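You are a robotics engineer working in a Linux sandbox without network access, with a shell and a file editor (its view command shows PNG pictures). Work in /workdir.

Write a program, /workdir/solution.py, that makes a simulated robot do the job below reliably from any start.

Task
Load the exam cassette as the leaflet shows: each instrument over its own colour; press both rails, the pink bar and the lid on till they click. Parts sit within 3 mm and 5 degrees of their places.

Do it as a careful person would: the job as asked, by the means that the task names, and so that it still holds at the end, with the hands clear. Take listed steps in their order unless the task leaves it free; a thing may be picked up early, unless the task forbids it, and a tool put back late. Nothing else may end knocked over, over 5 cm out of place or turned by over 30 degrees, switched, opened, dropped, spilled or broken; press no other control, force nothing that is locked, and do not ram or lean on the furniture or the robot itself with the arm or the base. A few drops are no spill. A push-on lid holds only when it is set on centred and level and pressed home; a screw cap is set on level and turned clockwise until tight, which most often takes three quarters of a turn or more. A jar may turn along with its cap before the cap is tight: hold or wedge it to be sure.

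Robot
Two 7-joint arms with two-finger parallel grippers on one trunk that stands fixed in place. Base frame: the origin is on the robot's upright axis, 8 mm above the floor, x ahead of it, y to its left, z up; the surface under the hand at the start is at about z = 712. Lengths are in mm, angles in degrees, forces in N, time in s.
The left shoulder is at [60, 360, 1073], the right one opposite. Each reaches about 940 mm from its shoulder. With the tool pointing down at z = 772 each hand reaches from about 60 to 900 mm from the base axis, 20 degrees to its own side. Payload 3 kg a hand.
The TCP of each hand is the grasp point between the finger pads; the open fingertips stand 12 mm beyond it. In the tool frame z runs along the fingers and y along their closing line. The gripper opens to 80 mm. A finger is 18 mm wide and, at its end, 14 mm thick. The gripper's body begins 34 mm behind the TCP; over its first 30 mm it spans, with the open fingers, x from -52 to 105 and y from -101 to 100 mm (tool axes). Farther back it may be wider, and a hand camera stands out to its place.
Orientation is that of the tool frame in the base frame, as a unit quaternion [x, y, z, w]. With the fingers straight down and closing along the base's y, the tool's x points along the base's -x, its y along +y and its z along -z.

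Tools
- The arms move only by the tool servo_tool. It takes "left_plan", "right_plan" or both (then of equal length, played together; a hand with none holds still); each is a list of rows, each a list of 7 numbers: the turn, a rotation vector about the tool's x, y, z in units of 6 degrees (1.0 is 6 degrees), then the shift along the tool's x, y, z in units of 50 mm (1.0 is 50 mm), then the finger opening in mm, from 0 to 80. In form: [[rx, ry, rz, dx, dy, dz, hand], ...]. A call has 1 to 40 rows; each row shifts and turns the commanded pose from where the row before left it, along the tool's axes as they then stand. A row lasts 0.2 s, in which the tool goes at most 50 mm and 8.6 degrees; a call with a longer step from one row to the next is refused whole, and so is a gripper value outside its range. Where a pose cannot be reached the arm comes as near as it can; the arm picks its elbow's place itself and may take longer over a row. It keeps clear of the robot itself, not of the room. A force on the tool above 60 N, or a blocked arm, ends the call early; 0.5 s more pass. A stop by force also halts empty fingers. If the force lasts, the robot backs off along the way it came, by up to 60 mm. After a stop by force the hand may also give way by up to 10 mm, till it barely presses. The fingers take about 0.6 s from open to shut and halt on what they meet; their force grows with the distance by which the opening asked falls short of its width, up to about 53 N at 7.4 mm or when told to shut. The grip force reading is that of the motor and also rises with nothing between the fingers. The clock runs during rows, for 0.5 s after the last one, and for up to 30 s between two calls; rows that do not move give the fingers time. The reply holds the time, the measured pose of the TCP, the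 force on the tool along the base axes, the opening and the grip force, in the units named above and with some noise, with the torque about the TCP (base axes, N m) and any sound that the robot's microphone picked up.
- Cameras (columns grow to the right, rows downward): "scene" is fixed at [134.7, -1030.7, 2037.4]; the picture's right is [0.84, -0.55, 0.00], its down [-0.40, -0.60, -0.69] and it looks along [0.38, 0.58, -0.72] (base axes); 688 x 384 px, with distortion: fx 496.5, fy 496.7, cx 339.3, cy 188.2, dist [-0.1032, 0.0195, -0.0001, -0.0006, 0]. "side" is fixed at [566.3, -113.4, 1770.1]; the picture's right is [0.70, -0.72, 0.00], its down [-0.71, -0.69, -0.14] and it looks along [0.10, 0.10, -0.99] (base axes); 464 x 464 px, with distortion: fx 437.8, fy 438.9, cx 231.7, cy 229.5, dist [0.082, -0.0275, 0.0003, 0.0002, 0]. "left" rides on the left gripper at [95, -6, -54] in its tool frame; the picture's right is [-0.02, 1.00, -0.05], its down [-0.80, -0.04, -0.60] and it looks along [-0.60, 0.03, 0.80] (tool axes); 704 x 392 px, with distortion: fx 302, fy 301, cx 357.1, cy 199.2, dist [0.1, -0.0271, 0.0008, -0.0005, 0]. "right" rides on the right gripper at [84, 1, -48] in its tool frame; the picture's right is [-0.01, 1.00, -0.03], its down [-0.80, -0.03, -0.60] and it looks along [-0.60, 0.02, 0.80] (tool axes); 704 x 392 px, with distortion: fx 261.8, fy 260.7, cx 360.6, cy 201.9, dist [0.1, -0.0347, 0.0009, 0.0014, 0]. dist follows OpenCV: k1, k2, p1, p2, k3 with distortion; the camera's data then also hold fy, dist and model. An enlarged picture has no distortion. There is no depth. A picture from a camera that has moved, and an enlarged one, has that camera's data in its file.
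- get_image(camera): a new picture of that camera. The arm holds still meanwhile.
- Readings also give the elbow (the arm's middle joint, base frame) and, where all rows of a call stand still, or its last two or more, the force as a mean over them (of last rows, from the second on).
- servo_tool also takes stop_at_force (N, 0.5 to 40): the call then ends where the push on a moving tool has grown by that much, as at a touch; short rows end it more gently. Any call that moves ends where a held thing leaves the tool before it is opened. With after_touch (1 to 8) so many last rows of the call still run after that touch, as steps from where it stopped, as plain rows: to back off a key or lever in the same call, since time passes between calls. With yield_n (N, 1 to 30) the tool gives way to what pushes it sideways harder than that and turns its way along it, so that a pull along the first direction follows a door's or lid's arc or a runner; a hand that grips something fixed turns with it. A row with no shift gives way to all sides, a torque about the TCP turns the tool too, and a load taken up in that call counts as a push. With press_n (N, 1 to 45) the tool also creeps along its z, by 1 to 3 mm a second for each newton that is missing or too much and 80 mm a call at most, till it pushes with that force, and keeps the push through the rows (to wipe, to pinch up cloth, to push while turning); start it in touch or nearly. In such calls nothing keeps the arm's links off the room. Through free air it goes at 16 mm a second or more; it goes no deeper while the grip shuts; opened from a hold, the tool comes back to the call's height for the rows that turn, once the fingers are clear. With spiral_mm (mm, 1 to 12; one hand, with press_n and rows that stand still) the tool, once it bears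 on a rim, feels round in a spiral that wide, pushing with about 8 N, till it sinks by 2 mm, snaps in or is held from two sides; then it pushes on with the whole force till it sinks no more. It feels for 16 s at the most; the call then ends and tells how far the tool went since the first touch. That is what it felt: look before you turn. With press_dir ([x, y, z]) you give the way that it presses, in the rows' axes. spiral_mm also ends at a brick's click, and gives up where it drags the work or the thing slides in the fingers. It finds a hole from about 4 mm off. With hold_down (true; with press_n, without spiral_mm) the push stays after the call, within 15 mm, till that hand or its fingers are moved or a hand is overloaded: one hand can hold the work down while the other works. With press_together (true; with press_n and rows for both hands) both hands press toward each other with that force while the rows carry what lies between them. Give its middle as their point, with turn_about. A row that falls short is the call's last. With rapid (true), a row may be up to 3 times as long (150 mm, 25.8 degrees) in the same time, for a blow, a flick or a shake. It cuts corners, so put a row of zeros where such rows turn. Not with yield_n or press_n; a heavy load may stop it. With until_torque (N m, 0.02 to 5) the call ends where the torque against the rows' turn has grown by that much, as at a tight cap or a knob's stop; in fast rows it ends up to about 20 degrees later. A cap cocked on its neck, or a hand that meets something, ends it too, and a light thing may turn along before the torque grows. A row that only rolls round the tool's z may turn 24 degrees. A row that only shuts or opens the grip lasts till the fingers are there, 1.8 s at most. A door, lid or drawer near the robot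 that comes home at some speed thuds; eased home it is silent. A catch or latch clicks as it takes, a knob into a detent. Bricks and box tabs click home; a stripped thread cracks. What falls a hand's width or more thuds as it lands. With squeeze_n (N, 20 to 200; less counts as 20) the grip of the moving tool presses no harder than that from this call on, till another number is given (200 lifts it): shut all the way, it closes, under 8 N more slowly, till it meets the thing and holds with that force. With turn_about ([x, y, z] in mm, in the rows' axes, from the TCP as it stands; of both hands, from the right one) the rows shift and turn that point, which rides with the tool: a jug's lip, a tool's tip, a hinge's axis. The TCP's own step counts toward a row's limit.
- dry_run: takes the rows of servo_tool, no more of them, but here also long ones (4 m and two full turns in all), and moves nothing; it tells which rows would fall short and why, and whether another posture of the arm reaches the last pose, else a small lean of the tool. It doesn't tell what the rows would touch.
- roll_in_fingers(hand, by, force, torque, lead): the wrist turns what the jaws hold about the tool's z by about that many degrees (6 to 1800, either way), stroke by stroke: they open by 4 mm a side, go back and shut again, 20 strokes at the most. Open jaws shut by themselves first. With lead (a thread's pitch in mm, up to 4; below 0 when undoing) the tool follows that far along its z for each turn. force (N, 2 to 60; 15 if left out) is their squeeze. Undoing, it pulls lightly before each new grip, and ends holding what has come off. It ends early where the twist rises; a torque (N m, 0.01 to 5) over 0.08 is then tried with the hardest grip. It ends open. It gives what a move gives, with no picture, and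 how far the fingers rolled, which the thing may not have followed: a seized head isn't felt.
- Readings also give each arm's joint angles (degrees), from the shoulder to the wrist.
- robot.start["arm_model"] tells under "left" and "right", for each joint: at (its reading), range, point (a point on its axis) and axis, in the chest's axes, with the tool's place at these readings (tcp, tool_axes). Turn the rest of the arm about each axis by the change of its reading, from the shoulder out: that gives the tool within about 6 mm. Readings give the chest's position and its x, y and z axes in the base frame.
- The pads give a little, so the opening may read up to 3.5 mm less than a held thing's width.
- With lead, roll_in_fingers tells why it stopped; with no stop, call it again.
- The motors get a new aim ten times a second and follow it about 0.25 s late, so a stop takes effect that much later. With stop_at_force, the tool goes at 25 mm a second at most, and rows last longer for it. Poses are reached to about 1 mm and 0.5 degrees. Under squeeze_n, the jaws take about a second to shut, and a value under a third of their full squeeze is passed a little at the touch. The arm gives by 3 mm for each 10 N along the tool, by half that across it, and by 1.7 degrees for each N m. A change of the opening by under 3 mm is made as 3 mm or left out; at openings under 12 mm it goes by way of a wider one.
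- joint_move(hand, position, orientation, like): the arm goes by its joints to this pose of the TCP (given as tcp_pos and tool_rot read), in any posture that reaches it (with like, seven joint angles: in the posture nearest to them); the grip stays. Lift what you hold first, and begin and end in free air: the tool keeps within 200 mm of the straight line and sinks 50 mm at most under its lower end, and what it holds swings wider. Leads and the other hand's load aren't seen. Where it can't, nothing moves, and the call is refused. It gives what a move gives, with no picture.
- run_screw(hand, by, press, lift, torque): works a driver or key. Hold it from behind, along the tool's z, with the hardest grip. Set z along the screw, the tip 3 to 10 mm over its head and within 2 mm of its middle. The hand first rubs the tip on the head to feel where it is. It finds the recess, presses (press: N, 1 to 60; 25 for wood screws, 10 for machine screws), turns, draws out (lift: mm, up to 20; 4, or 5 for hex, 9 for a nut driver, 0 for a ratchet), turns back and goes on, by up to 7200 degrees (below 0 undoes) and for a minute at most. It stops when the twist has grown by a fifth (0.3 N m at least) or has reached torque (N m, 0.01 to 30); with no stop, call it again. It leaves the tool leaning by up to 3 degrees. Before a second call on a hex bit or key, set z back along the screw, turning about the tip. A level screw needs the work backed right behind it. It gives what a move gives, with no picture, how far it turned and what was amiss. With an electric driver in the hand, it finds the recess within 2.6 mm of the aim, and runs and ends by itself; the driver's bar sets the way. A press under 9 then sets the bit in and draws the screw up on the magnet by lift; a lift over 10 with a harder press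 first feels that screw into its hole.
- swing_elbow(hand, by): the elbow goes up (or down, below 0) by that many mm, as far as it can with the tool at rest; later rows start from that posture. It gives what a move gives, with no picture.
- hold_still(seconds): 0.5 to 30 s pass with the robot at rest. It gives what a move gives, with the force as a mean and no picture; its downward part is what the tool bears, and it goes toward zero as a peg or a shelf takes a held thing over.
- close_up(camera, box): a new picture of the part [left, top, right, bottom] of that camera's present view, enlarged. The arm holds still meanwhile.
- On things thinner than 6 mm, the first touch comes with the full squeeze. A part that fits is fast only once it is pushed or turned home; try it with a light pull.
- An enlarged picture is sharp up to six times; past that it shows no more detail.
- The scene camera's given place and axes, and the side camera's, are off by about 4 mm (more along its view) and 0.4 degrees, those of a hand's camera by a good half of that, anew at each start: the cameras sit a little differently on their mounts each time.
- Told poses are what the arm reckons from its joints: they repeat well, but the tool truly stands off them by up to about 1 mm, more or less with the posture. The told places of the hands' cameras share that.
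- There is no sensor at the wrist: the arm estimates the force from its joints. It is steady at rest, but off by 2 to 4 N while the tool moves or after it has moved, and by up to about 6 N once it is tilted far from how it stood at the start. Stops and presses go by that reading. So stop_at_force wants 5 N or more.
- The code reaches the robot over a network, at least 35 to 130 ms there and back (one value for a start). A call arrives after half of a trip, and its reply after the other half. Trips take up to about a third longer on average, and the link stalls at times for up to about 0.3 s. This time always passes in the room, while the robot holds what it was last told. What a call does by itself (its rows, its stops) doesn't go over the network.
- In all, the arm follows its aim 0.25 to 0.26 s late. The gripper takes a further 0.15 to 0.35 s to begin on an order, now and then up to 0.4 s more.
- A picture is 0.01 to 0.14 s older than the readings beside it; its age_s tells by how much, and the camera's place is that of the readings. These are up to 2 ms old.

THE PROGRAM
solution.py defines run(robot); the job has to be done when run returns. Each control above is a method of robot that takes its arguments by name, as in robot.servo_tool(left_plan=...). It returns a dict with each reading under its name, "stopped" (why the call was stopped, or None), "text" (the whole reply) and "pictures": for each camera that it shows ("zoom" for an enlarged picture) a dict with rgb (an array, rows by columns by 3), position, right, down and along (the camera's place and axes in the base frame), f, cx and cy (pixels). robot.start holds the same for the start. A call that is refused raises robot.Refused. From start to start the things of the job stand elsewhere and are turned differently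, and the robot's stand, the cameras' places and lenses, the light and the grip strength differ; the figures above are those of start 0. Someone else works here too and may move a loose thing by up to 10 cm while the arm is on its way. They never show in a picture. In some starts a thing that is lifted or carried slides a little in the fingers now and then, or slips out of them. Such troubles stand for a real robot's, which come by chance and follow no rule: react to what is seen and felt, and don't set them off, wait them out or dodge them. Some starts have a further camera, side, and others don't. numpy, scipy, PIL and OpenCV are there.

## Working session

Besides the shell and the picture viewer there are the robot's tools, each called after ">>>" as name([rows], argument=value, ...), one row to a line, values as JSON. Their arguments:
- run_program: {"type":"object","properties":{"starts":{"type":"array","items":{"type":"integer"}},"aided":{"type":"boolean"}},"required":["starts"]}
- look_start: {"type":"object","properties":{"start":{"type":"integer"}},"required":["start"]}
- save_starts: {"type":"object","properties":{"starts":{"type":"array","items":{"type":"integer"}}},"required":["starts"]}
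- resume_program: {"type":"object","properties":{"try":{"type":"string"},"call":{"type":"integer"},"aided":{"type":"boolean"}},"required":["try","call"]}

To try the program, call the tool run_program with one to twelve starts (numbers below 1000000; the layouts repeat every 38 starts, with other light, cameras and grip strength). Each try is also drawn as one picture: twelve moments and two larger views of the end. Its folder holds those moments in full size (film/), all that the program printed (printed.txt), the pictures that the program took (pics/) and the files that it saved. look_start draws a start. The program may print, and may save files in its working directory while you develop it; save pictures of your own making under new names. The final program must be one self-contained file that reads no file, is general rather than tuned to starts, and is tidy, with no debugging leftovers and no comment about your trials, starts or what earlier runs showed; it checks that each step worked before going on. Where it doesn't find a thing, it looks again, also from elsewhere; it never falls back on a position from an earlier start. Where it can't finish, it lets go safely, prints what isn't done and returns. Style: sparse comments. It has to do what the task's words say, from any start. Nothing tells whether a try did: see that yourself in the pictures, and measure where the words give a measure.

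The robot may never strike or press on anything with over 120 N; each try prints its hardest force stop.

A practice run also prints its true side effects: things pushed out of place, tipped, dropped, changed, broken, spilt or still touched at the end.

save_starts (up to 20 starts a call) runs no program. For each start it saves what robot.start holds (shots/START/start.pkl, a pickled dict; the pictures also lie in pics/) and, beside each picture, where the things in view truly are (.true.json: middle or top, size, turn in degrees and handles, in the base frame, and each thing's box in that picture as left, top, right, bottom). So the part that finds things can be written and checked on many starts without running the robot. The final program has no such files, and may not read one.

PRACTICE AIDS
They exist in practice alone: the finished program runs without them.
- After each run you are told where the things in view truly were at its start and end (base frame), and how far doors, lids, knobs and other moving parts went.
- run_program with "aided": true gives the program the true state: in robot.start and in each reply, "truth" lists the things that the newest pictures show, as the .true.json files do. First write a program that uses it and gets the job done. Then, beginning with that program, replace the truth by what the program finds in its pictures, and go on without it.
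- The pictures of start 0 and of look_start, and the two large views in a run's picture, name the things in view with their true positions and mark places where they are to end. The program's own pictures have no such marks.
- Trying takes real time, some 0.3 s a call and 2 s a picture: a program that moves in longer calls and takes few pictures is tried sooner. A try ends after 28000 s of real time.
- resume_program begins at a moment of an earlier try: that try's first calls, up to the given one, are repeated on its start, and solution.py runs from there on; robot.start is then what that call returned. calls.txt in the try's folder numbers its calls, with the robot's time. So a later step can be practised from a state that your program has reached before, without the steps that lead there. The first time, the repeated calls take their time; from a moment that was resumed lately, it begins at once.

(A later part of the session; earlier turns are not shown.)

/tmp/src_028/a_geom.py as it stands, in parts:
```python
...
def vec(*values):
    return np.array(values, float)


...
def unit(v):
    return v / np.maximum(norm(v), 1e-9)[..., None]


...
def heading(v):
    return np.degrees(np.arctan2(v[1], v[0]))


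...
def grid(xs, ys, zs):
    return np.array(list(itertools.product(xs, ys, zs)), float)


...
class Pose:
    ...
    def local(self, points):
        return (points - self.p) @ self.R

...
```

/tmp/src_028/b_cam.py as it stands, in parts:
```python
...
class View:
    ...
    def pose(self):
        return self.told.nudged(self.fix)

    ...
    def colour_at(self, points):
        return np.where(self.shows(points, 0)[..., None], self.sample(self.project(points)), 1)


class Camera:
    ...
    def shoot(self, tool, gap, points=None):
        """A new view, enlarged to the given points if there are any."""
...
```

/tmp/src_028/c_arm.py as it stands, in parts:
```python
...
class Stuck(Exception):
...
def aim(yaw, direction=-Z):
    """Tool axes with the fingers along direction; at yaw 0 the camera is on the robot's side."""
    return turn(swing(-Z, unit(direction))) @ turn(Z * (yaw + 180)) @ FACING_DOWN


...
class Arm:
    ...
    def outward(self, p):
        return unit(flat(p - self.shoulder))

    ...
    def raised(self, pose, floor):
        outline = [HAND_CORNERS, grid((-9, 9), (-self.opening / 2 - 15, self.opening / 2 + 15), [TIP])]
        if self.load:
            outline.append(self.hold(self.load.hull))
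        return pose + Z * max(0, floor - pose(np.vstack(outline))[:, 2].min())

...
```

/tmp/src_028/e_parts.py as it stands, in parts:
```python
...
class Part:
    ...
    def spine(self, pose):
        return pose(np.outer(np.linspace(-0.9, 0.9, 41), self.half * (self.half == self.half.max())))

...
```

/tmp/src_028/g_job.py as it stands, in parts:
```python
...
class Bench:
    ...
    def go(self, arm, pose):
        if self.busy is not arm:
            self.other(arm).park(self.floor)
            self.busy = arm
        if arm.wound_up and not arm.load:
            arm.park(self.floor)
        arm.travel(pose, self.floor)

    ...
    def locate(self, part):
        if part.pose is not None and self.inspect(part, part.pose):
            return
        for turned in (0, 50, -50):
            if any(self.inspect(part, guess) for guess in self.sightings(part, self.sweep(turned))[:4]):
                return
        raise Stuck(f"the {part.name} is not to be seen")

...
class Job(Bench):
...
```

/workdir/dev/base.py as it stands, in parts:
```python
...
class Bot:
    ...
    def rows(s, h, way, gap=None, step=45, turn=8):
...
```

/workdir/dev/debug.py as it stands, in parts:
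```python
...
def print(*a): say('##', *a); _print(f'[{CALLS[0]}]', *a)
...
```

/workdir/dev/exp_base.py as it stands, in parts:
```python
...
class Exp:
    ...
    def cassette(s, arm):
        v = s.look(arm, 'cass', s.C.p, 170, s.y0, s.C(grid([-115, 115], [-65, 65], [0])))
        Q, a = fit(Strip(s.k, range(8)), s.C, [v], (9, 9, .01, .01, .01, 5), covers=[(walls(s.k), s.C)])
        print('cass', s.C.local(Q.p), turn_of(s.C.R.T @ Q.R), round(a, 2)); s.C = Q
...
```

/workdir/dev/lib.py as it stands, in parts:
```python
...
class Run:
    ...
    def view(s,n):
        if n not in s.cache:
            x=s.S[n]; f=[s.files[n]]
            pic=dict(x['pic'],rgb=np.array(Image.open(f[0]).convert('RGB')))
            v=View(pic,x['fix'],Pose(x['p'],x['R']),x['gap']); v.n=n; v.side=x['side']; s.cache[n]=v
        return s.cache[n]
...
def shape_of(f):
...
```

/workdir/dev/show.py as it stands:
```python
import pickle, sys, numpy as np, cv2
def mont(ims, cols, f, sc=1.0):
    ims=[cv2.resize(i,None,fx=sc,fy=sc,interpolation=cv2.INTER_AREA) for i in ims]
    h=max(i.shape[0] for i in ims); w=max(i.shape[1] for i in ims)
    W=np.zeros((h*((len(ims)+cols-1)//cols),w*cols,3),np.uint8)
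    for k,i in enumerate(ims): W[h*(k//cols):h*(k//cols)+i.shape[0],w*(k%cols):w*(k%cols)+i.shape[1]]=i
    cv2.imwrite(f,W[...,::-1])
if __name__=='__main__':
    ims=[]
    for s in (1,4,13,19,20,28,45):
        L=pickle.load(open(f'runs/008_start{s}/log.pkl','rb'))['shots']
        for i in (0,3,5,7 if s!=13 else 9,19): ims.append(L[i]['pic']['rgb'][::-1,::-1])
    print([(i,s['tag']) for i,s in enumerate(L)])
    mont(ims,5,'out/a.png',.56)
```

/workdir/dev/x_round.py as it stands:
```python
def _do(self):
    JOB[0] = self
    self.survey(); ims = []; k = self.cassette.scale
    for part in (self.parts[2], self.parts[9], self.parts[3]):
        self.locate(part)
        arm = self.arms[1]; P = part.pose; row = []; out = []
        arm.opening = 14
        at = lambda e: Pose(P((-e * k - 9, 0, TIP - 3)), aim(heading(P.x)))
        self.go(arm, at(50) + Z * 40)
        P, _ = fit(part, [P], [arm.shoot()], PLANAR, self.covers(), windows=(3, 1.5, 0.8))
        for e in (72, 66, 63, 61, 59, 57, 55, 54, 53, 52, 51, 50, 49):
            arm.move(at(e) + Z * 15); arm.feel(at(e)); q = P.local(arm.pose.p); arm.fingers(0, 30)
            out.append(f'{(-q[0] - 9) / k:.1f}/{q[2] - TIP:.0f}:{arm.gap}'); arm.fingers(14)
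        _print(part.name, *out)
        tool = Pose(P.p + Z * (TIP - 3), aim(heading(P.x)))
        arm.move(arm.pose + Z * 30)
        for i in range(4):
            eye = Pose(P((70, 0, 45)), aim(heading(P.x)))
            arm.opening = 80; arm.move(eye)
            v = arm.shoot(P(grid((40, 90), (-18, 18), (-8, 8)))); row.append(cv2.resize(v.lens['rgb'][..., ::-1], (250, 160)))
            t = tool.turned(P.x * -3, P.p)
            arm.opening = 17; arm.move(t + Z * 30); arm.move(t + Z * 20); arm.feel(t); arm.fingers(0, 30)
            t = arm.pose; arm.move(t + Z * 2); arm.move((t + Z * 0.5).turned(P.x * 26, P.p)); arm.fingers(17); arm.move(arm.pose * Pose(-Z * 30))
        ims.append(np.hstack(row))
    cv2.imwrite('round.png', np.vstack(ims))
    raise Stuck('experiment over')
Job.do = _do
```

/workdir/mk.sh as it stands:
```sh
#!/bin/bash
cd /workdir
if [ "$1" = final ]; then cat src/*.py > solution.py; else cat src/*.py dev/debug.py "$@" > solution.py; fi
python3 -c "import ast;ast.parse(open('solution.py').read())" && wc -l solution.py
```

View /workdir/out/a.png

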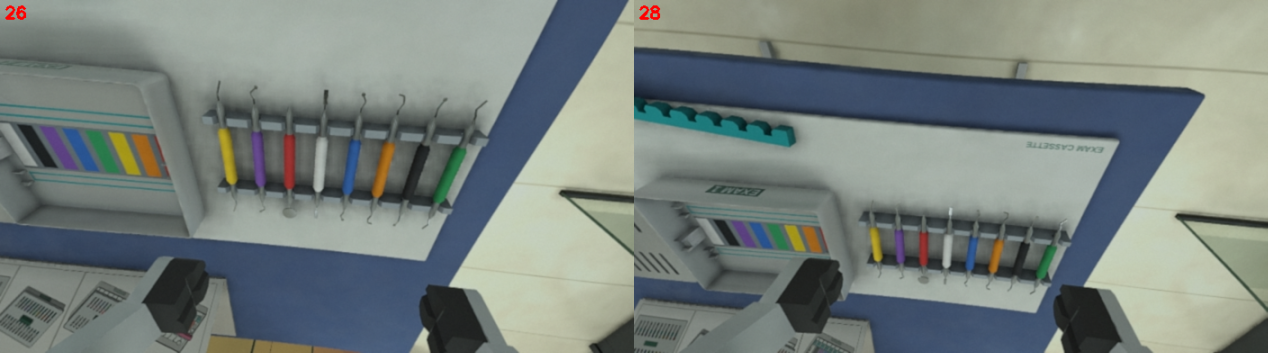

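```bash
cd /workdir; export OMP_NUM_THREADS=1; cd dev; python3 - <<'E'
from lib import *
out=[]
for d in sorted(glob.glob('/workdir/runs/02[4578]_start*')):
    run,st=d.split('/')[-1].split('_start'); r=Run(run,st)
    f=[f for f in r.fits if 'black' in f['name'] and f['who']=='pick']
    if not f: continue
    P=Pose(*f[0]['pose']); sh=shape_of(f[0]); b=[]
    for n in (26,28):
        if n in r.S:
            v=r.view(n); b.append((np.median(v.colour_at(sh.spine(P))),np.median(v.colour_at(sh.spine(P+P.y*11)))))
    out.append(st+':'+' '.join(f'{x:.2f}/{y:.2f}' for x,y in b))
print(' | '.join(out))
E
cd ..; cat > dev/x_flip.py <<'E'
def _fetch(self):
    k = self.cassette.scale; H = self.home; arm = self.arms[1]; arm.opening = 80; rows = []
    for p in self.parts[2:10]:
        if p.name[:3] not in ('red', 'yel', 'pur', 'whi'): continue
        self.locate(p); tiles = []
        for e in (-1, 1):
            for side in (0, 0.7):
                t = p.pose(X * e * 75 * k); eye = t + unit(Z + p.pose.y * side - H.y * 0.15) * 150
                R = aim(heading(H.y) + 180, arm.outward(t) * 0.55 - Z) if 0 else aim(heading(H.y), arm.outward(t) * 0.7 - Z)
                self.go(arm, arm.raised(Pose(eye - R @ arm.camera.mount.p, R), self.floor))
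                v = arm.shoot(p.pose(grid((e * 55, e * 100), (-14, 14), [0]) * k))
                look = unit(p.pose.local(v.pose.p) * vec(0, 1, 1)); lat = np.cross(look, X)
                A, B = np.meshgrid(e * np.arange(55, 97, 1 / 8), np.arange(12, -12, -1 / 8))
                im = np.ascontiguousarray(np.clip(v.colour_at(p.pose((A[..., None] * X + B[..., None] * lat) * k)) * 200, 0, 255).astype(np.uint8)[..., ::-1])
                for x in range(60, 97, 10):
                    for y in (-10, -5, 0, 5, 10): cv2.circle(im, ((x - 55) * 8, (12 - y) * 8), 1, (0, 0, 255), -1)
                d = unit(p.pose.local(v.pose.p) - X * e * 75 * k)
                cv2.putText(im, f'{p.name[:3]} {e} eye {d.round(2).tolist()}', (3, 12), 0, .4, (255, 0, 0)); tiles.append(im)
        rows.append(np.hstack(tiles))
    cv2.imwrite('flip.png', np.vstack(rows))
    raise Stuck('experiment over')
Job.fetch_cassette = _fetch
E
./mk.sh dev/x_flip.py
```

```text
20:0.23/0.62 0.22/0.59 | 34:0.46/1.02 0.38/0.80 | 40:0.24/0.60 0.24/0.61 | 49:0.23/0.83 0.24/0.88 | 46:0.24/0.60 0.26/0.63 | 51:0.26/0.85 0.27/0.87 | 53:0.24/0.83 0.23/0.80 | 54:0.22/0.86 0.21/0.82 | 57:0.22/0.83 0.22/0.81 | 61:0.23/0.65 0.24/0.66 | 70:0.24/0.61 0.24/0.63 | 38:0.21/0.87 0.24/0.96 | 39:0.25/0.82 0.25/0.83 | 51:0.26/0.84 0.26/0.86 | 65:0.21/0.87 0.21/0.84 | 73:0.22/0.59 0.25/0.63 | 38:0.21/0.86 0.23/0.95 | 39:0.23/0.80 0.23/0.82 | 66:0.23/0.58 0.21/0.56 | 79:0.21/0.83 0.22/0.87 | 80:0.21/0.55 0.22/0.57 | 81:0.25/0.60 0.26/0.59 | 82:0.22/0.84 0.26/0.96 | 83:0.23/0.86 0.23/0.41
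1583 solution.py
```

>>> run_program(starts=[49], aided=true)

```text
start 49: the program ran to its end; ended at 139 s after 96 calls; force stops 0; side effects: none; picture: runs/029_start49/film.png
truly, at the start (base frame, mm): mouth mirror middle [777.0, 207.0, 741.0], turned -92.0 degrees; sickle explorer middle [770.0, 300.0, 741.0], turned -92.0 degrees; pocket gauge middle [764.0, 146.0, 741.0], turned -92.0 degrees; gum curette middle [771.0, 331.0, 741.0], turned -92.0 degrees; spoon excavator middle [768.0, 269.0, 741.0], turned -92.0 degrees; amalgam packer middle [765.0, 176.0, 741.0], turned -92.0 degrees; liner applicator middle [772.0, 362.0, 741.0], turned -92.0 degrees; composite paddle middle [767.0, 238.0, 741.0], turned -92.0 degrees; notched rail middle [615.0, -249.0, 737.0], turned 88.0 degrees; notched rail middle [660.0, -250.0, 737.0], turned -92.0 degrees; hold-down bar middle [551.0, 34.0, 726.0], turned -91.0 degrees; slotted cassette lid middle [793.0, -255.0, 741.0], turned -92.0 degrees; exam cassette middle [773.0, -1.0, 746.0], turned -92.0 degrees; cassette set-up board middle [750.0, 0.0, 733.0], turned -92.0 degrees
truly, at the end (base frame, mm): mouth mirror middle [777.0, 207.0, 741.0], turned -92.0 degrees; sickle explorer middle [770.0, 300.0, 741.0], turned -92.0 degrees; pocket gauge middle [764.0, 146.0, 741.0], turned -92.0 degrees; gum curette middle [771.0, 331.0, 741.0], turned -92.0 degrees; spoon excavator middle [768.0, 269.0, 741.0], turned -92.0 degrees; amalgam packer middle [765.0, 176.0, 741.0], turned -92.0 degrees; liner applicator middle [772.0, 362.0, 741.0], turned -92.0 degrees; composite paddle middle [767.0, 238.0, 741.0], turned -92.0 degrees; notched rail middle [615.0, -249.0, 737.0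], turned 88.0 degrees; notched rail middle [660.0, -250.0, 737.0], turned -92.0 degrees; hold-down bar middle [551.0, 34.0, 726.0], turned -91.0 degrees; slotted cassette lid middle [793.0, -255.0, 741.0], turned -92.0 degrees
[88] Stopped: experiment over. Not done: rail, rail, red instrument, orange instrument, yellow instrument, green instrument, blue instrument, purple instrument, black instrument, white instrument, pink bar, lid.
```

View /workdir/runs/029_start49/flip.png

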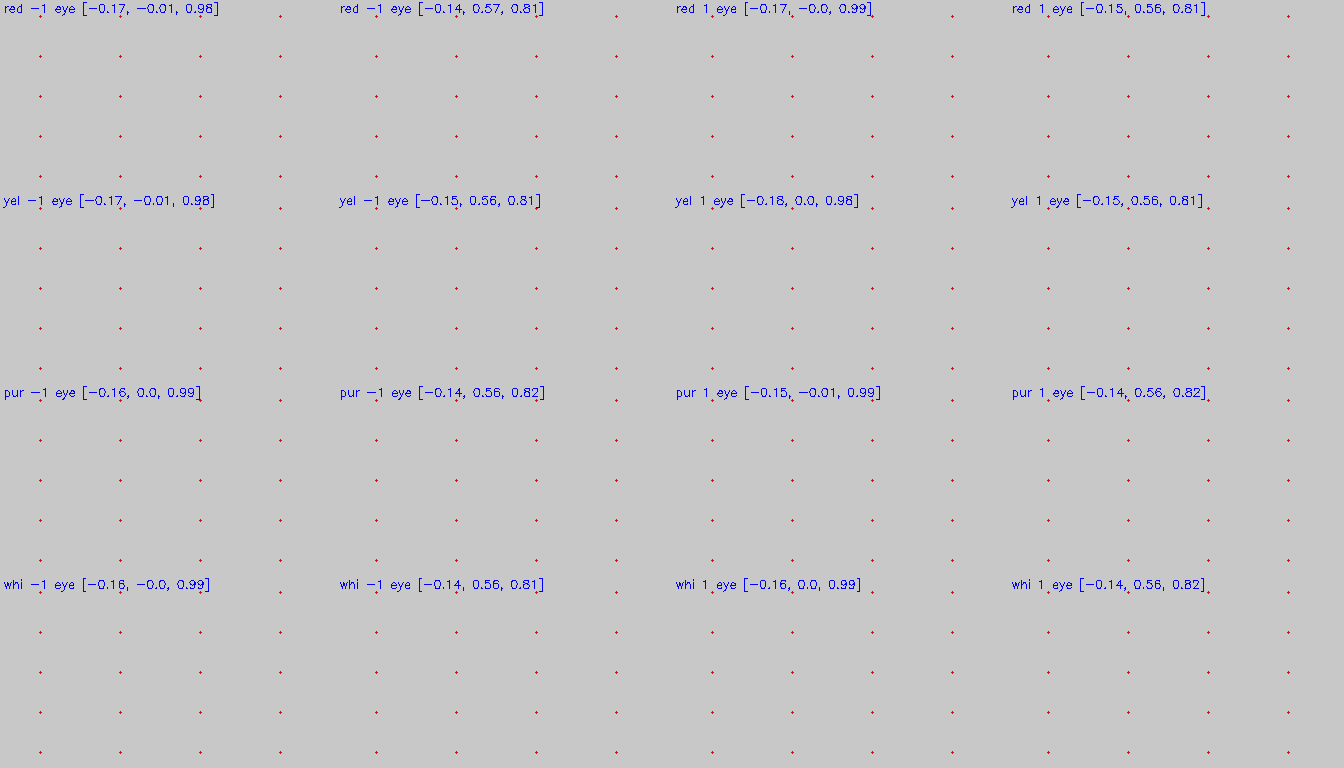

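```bash
cd /workdir && cat mk.sh && wc -l src/*.py && cat src/a_geom.py src/b_cam.py src/c_arm.py
```

```text
#!/bin/bash
cd /workdir
if [ "$1" = final ]; then cat src/*.py > solution.py; else cat src/*.py dev/debug.py "$@" > solution.py; fi
python3 -c "import ast;ast.parse(open('solution.py').read())" && wc -l solution.py
  114 src/a_geom.py
   81 src/b_cam.py
  162 src/c_arm.py
  134 src/d_fit.py
  289 src/e_parts.py
   83 src/f_find.py
  614 src/g_job.py
 1477 total
"""Loads the exam cassette: two rails, eight instruments, the hold-down bar and the lid."""
import contextlib
import itertools
import re

import cv2
import numpy as np
from scipy.optimize import least_squares, linear_sum_assignment
from scipy.spatial.transform import Rotation

X, Y, Z = np.eye(3)


# ---------------------------------------------------------------- geometry

def first(items):
    return items[0]


def vec(*values):
    return np.array(values, float)


def norm(v):
    return np.linalg.norm(v, axis=-1)


def unit(v):
    return v / np.maximum(norm(v), 1e-9)[..., None]


def flat(v):
    return v * vec(1, 1, 0)


def turn(degrees):
    return Rotation.from_rotvec(degrees, degrees=True).as_matrix()


def turn_of(R):
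    return Rotation.from_matrix(R).as_rotvec(degrees=True)


def heading(v):
    return np.degrees(np.arctan2(v[1], v[0]))


def wrap(angle, period=360):
    return (angle + period / 2) % period - period / 2


def swing(a, b):
    """The shortest turn, as a rotation vector, that takes direction a to direction b."""
    axis = np.cross(a, b)
    return unit(axis) * np.degrees(np.arctan2(norm(axis), a @ b))


def grid(xs, ys, zs):
    return np.array(list(itertools.product(xs, ys, zs)), float)


def cloud(low, high, spacing=4):
    """Points all over the top and the bottom of a box."""
    xs, ys = (np.linspace(low[i], high[i], int((high[i] - low[i]) / spacing) + 2) for i in (0, 1))
    return grid(xs, ys, {low[2], high[2]})


def axes(x, z):
    """Axes with x as given and z as near to the given one as it can be."""
    y = unit(np.cross(z, x))
    return np.column_stack([unit(x), y, np.cross(unit(x), y)])


class Pose:
    def __init__(self, p=(0, 0, 0), R=None):
        self.p = np.array(p, float)
        self.R = np.eye(3) if R is None else R
        self.x, self.y, self.z = self.R.T

    def __call__(self, points):
        return np.asarray(points, float) @ self.R.T + self.p

    def __mul__(self, other):
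        return Pose(self(other.p), self.R @ other.R)

    def __add__(self, shift):
        return Pose(self.p + shift, self.R)

    def inv(self):
        return Pose(-self.p @ self.R, self.R.T)

    def local(self, points):
        return (points - self.p) @ self.R

    def nudged(self, six):
        return self * Pose(six[:3], turn(six[3:6]))

    def turned(self, degrees, about=None):
        about = self.p if about is None else about
        R = turn(degrees)
        return Pose(about + R @ (self.p - about), R @ self.R)


def level(p, yaw):
    return Pose(p, turn(Z * yaw))


def is_upright(pose):
    return pose.z[2] > 0.7


HALF_TURN = level((0, 0, 0), 180)


# ---------------------------------------------------------------- cameras

def told_pose(picture):
    axes = np.column_stack([picture["right"], picture["down"], picture["along"]])
    return Pose(picture["position"], Rotation.from_matrix(axes).as_matrix())


def to_pixels(lens, points):
    depth = np.maximum(points[..., 2], 1)
    x, y = points[..., 0] / depth, points[..., 1] / depth
    if "dist" in lens:
        k1, k2, p1, p2, k3 = lens["dist"]
        r = np.minimum(x * x + y * y, 3)
        gain = 1 + r * (k1 + r * (k2 + r * k3))
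        x, y = (x * gain + 2 * p1 * x * y + p2 * (r + 2 * x * x),
                y * gain + 2 * p2 * x * y + p1 * (r + 2 * y * y))
    return np.stack([lens["cx"] + lens["f"] * x, lens["cy"] + lens.get("fy", lens["f"]) * y], -1)


def balanced(rgb):
    """The picture scaled so that its prevailing light grey becomes (1, 1, 1)."""
    pixels = rgb[::4, ::4].reshape(-1, 3) + 1.0
    pixels = pixels[pixels.max(1) < 250] if (pixels.max(1) < 250).mean() > 0.2 else pixels
    pixels = pixels[pixels.min(1) >= np.percentile(pixels.min(1), 65)]
    tint = np.log(pixels / pixels[:, 1:2])
    grey = np.median(tint, 0)
    for width in (0.12, 0.08, 0.05):
        weight = np.exp(-(norm(tint - grey) / width) ** 2) + 1e-9
        grey = weight @ tint / weight.sum()
    return (rgb / (weight @ pixels / weight.sum())).astype(np.float32)


class View:
    """One picture, with the place of the camera and of the hand that carries it."""

    def __init__(self, picture, fix=None, tool=None, gap=80):
        self.lens, self.tool, self.gap = picture, tool, gap
        self.fix = np.zeros(6) if fix is None else fix
        self.told = told_pose(picture)
        self.rgb = cv2.GaussianBlur(balanced(picture["rgb"]), (0, 0), 0.7)
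        self.size = vec(*self.rgb.shape[1::-1])

    @property
    def pose(self):
        return self.told.nudged(self.fix)

    def project(self, points):
        return to_pixels(self.lens, self.pose.local(points))

    def shows(self, points, border=3):
        uv = self.project(points)
        ahead = self.pose.local(points)[..., 2] > 10
        return ahead & (uv >= border).all(-1) & (uv < self.size - border - 1).all(-1)

    def sample(self, uv):
        maps = np.atleast_2d(uv[..., 0]).astype(np.float32), np.atleast_2d(uv[..., 1]).astype(np.float32)
        colours = cv2.remap(self.rgb, *maps, cv2.INTER_LINEAR, borderMode=cv2.BORDER_REPLICATE)
        return colours.reshape(*uv.shape[:-1], 3)

    def colour_at(self, points):
        return np.where(self.shows(points, 0)[..., None], self.sample(self.project(points)), 1)


class Camera:
    def __init__(self, robot, name, tool):
        self.robot, self.name = robot, name
        self.lens = robot.start["pictures"][name]
        self.mount = tool.inv() * told_pose(self.lens)
        self.fix = np.zeros(6)

    def shoot(self, tool, gap, points=None):
        """A new view, enlarged to the given points if there are any."""
        if points is None:
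            return View(self.robot.get_image(camera=self.name)["pictures"][self.name], self.fix, tool, gap)
        uv = to_pixels(self.lens, (tool * self.mount).nudged(self.fix).local(points))
        size = vec(*self.lens["rgb"].shape[1::-1]) - 1
        low = np.clip(uv.min(0), 0, size - 60)
        corners = [int(v) for v in (*low, *np.clip(uv.max(0), low + 60, size))]
        return View(self.robot.close_up(camera=self.name, box=corners)["pictures"]["zoom"], self.fix, tool, gap)


# ---------------------------------------------------------------- arms

TIP = 12.2
FACING_DOWN = turn(X * 180)
HAND = [((-32, -101, -110), (32, 101, -34)), ((-52, -25, -110), (112, 25, -34))]
HAND_CORNERS = np.vstack([grid(*zip(*block)) for block in HAND])


class Stuck(Exception):
    pass


class Mishap(Exception):
    """A step went wrong in a way that calls for another look and another try."""


def aim(yaw, direction=-Z):
    """Tool axes with the fingers along direction; at yaw 0 the camera is on the robot's side."""
    return turn(swing(-Z, unit(direction))) @ turn(Z * (yaw + 180)) @ FACING_DOWN


def clearance(tool, points, opening=None):
    """About how far the hand, with its fingers if an opening is given, stays from the nearest of the points."""
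    points = tool.local(points)
    points[:, 1] = abs(points[:, 1])
    blocks = [box(*block) for block in HAND] + (finger(opening) if opening else [])
    return min((points @ block[:, :3].T - block[:, 3]).max(1).min() for block in blocks)


class Arm:
    STRETCH = 712
    WRIST_BACK, WRIST_ASIDE = 207, 88
    STRONGEST_PRESS, GIVE = 45, 0.3
    UPRIGHT = [0, -15, 0, 150, 0, 40, 0]

    def __init__(self, robot, side):
        self.robot, self.side = robot, side
        self.sign = 1 if side == "left" else -1
        self.shoulder = vec(*robot.start["chest position"]) + robot.start["arm_model"][side]["point"][0]
        self.rest = Pose((450, 450 * self.sign, 950), aim(0))
        self.opening, self.load, self.hold, self.clicked = 80, None, None, False
        self.read(robot.start)
        self.camera = Camera(robot, side, self.pose)

    def read(self, reply):
        side = self.side
        self.pose = Pose(reply[side + "_tcp_pos"], Rotation.from_quat(reply[side + "_tool_rot"]).as_matrix())
        self.gap, self.stopped = reply[side + "_finger_gap"], reply["stopped"]
        self.wound_up = max(abs(angle) for angle in reply[side + "_joint angles"][0:5:2]) > 100
        for sound in re.findall("snap|click|pop", "".join(re.findall("heard:.*", reply["text"]))):
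            self.clicked = sound != "pop"

    def shoot(self, points=None):
        return self.camera.shoot(self.pose, self.gap, points)

    def outward(self, p):
        return unit(flat(p - self.shoulder))

    def twist(self, pose):
        """The lean of the tool, its yaw within the wrist's range, and how far that is from mid-range."""
        lean = swing(-Z, pose.z)
        middle = heading(self.outward(pose.p - pose.z * self.WRIST_BACK)) - 45 * self.sign
        off = wrap(heading(-turn(-lean) @ pose.x) - middle)
        return lean, middle + off, abs(off)

    def strain(self, pose):
        """How awkward a tool pose is for this arm; infinite if it is out of reach."""
        to_shoulder = pose.local(self.shoulder) + Z * self.WRIST_BACK
        slack = self.STRETCH - np.hypot(to_shoulder[2], norm(to_shoulder[:2]) - self.WRIST_ASIDE)
        twist = self.twist(pose)[2] if slack > 0 else 180
        return max(0, 1 - slack / 16) * 3 + (twist / 150) ** 4 if twist < 152 else np.inf

    def view_pose(self, target, distance, yaw, floor, lean=0):
        """The least awkward tool pose whose camera sees target, with its strain."""
        sight = self.camera.mount.p + distance * turn(-Y * 31) @ Z
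        options = []
        for extra in range(0, 50, 5):
            R = aim(yaw, self.outward(target) * np.tan(np.radians(lean + extra)) - Z)
            pose = self.raised(Pose(target - R @ sight, R), floor)
            options.append((self.strain(pose) + extra / 10, pose))
        return min(options, key=first)

    def raised(self, pose, floor):
        outline = [HAND_CORNERS, grid((-9, 9), (-self.opening / 2 - 15, self.opening / 2 + 15), [TIP])]
        if self.load:
            outline.append(self.hold(self.load.hull))
        return pose + Z * max(0, floor - pose(np.vstack(outline))[:, 2].min())

    def path(self, a, b, step):
        (lean0, yaw0, _), (lean1, yaw1, _) = self.twist(a), self.twist(b)
        count = int(max(norm(b.p - a.p) / step, np.hypot(norm(lean1 - lean0), yaw1 - yaw0) / 6.5)) + 1
        return [Pose(a.p + t * (b.p - a.p), turn(lean0 + t * (lean1 - lean0)) @ aim(yaw0 + t * (yaw1 - yaw0)))
                for t in np.arange(1, count + 1) / count]

    def follow(self, poses, **options):
        steps = [a.inv() * b for a, b in zip([self.pose, *poses], poses)]
        rows = [[float(v) for v in (*turn_of(step.R) / 6, *step.p / 50, self.opening)] for step in steps]
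        for start in range(0, len(rows), 40):
            self.read(self.robot.servo_tool(**{self.side + "_plan": rows[start:start + 40]}, **options))
            if self.stopped:
                break
        if self.load and (self.gap < 4 or "left the tool" in (self.stopped or "")):
            part, self.load = self.load, None
            part.pose = level((*(self.pose * self.hold).p[:2], part.pose.p[2]), heading((self.pose * self.hold).x))
            raise Mishap(f"the {part.name} slipped out")

    def move(self, pose, step=15):
        self.follow(self.path(self.pose, pose, step) + [pose])

    def travel(self, pose, floor):
        """Goes to pose, with the hand and its load above floor on the way."""
        up, over = self.raised(self.pose, floor), self.raised(pose, floor)
        across = [self.raised(p, floor) for p in self.path(up, over, 25 if self.load else 36)]
        self.follow(self.path(self.pose, up, 15) + [up] + across + self.path(over, pose, 15) + [pose])
        if self.stopped or norm(self.pose.p - pose.p) > 8:
            raise Mishap(f"the {self.side} arm fell short")

    def park(self, floor):
        """Goes out of the other arm's way and brings the elbow back upright."""
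        with contextlib.suppress(Mishap):
            self.travel(self.rest, floor)
        with contextlib.suppress(self.robot.Refused):
            self.read(self.robot.joint_move(hand=self.side, position=self.rest.p.tolist(), like=self.UPRIGHT,
                                            orientation=Rotation.from_matrix(self.rest.R).as_quat().tolist()))

    def settle(self, pose, within=0.4):
        """Homes in on pose. The arm ignores tiny steps, so each correction goes by way of a larger one."""
        for attempt in range(16):
            shift, degrees = pose.p - self.pose.p, turn_of(pose.R @ self.pose.R.T)
            askew = abs(degrees[2]) > within or norm(degrees) > 0.6
            if attempt and not askew and abs(shift @ pose.y) < within and norm(shift) < 0.8:
                return
            gain = 1 if attempt < 2 else 0.4
            goal = self.pose.turned(degrees * gain * askew) + shift * gain
            detour = goal.turned(Z * 1.4 * askew) + Z * (3 + max(0, -shift[2]))
            self.follow(self.path(self.pose, detour, 30) + [goal] * 3)

    def feel(self, pose, step=5):
        """Goes toward pose until something pushes back; tells how far from it the tool ends."""
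        way = unit(pose.p - self.pose.p)
        self.follow(self.path(self.pose, pose, step), stop_at_force=7)
        return (pose.p - self.pose.p) @ way

    def press(self, force):
        """Pushes down. The arm bends outward under load, so the push is aimed inward to come out straight."""
        way = unit(-Z - 0.3 * self.outward(self.pose.p))
        if force > self.STRONGEST_PRESS:
            self.follow([self.pose + way * (force - self.STRONGEST_PRESS) * self.GIVE * t for t in (0.3, 0.6, 1, 1, 1, 1)])
        else:
            self.follow([self.pose] * 10, press_n=force, press_dir=(way @ self.pose.R).tolist())

    def fingers(self, opening, squeeze=200):
        self.opening, self.load = min(opening, 80), None
        self.follow([self.pose] * 3, squeeze_n=squeeze)

    def carry(self, part, pose):
        """Notes that the fingers have shut on the part at pose, which centres it between them."""
        hold = self.pose.inv() * pose
        hold = hold.turned(swing(hold.x, unit(hold.x * vec(1, 0, 1))))
        self.load, self.hold, self.clicked = part, hold + -Y * hold.p[1], False
```

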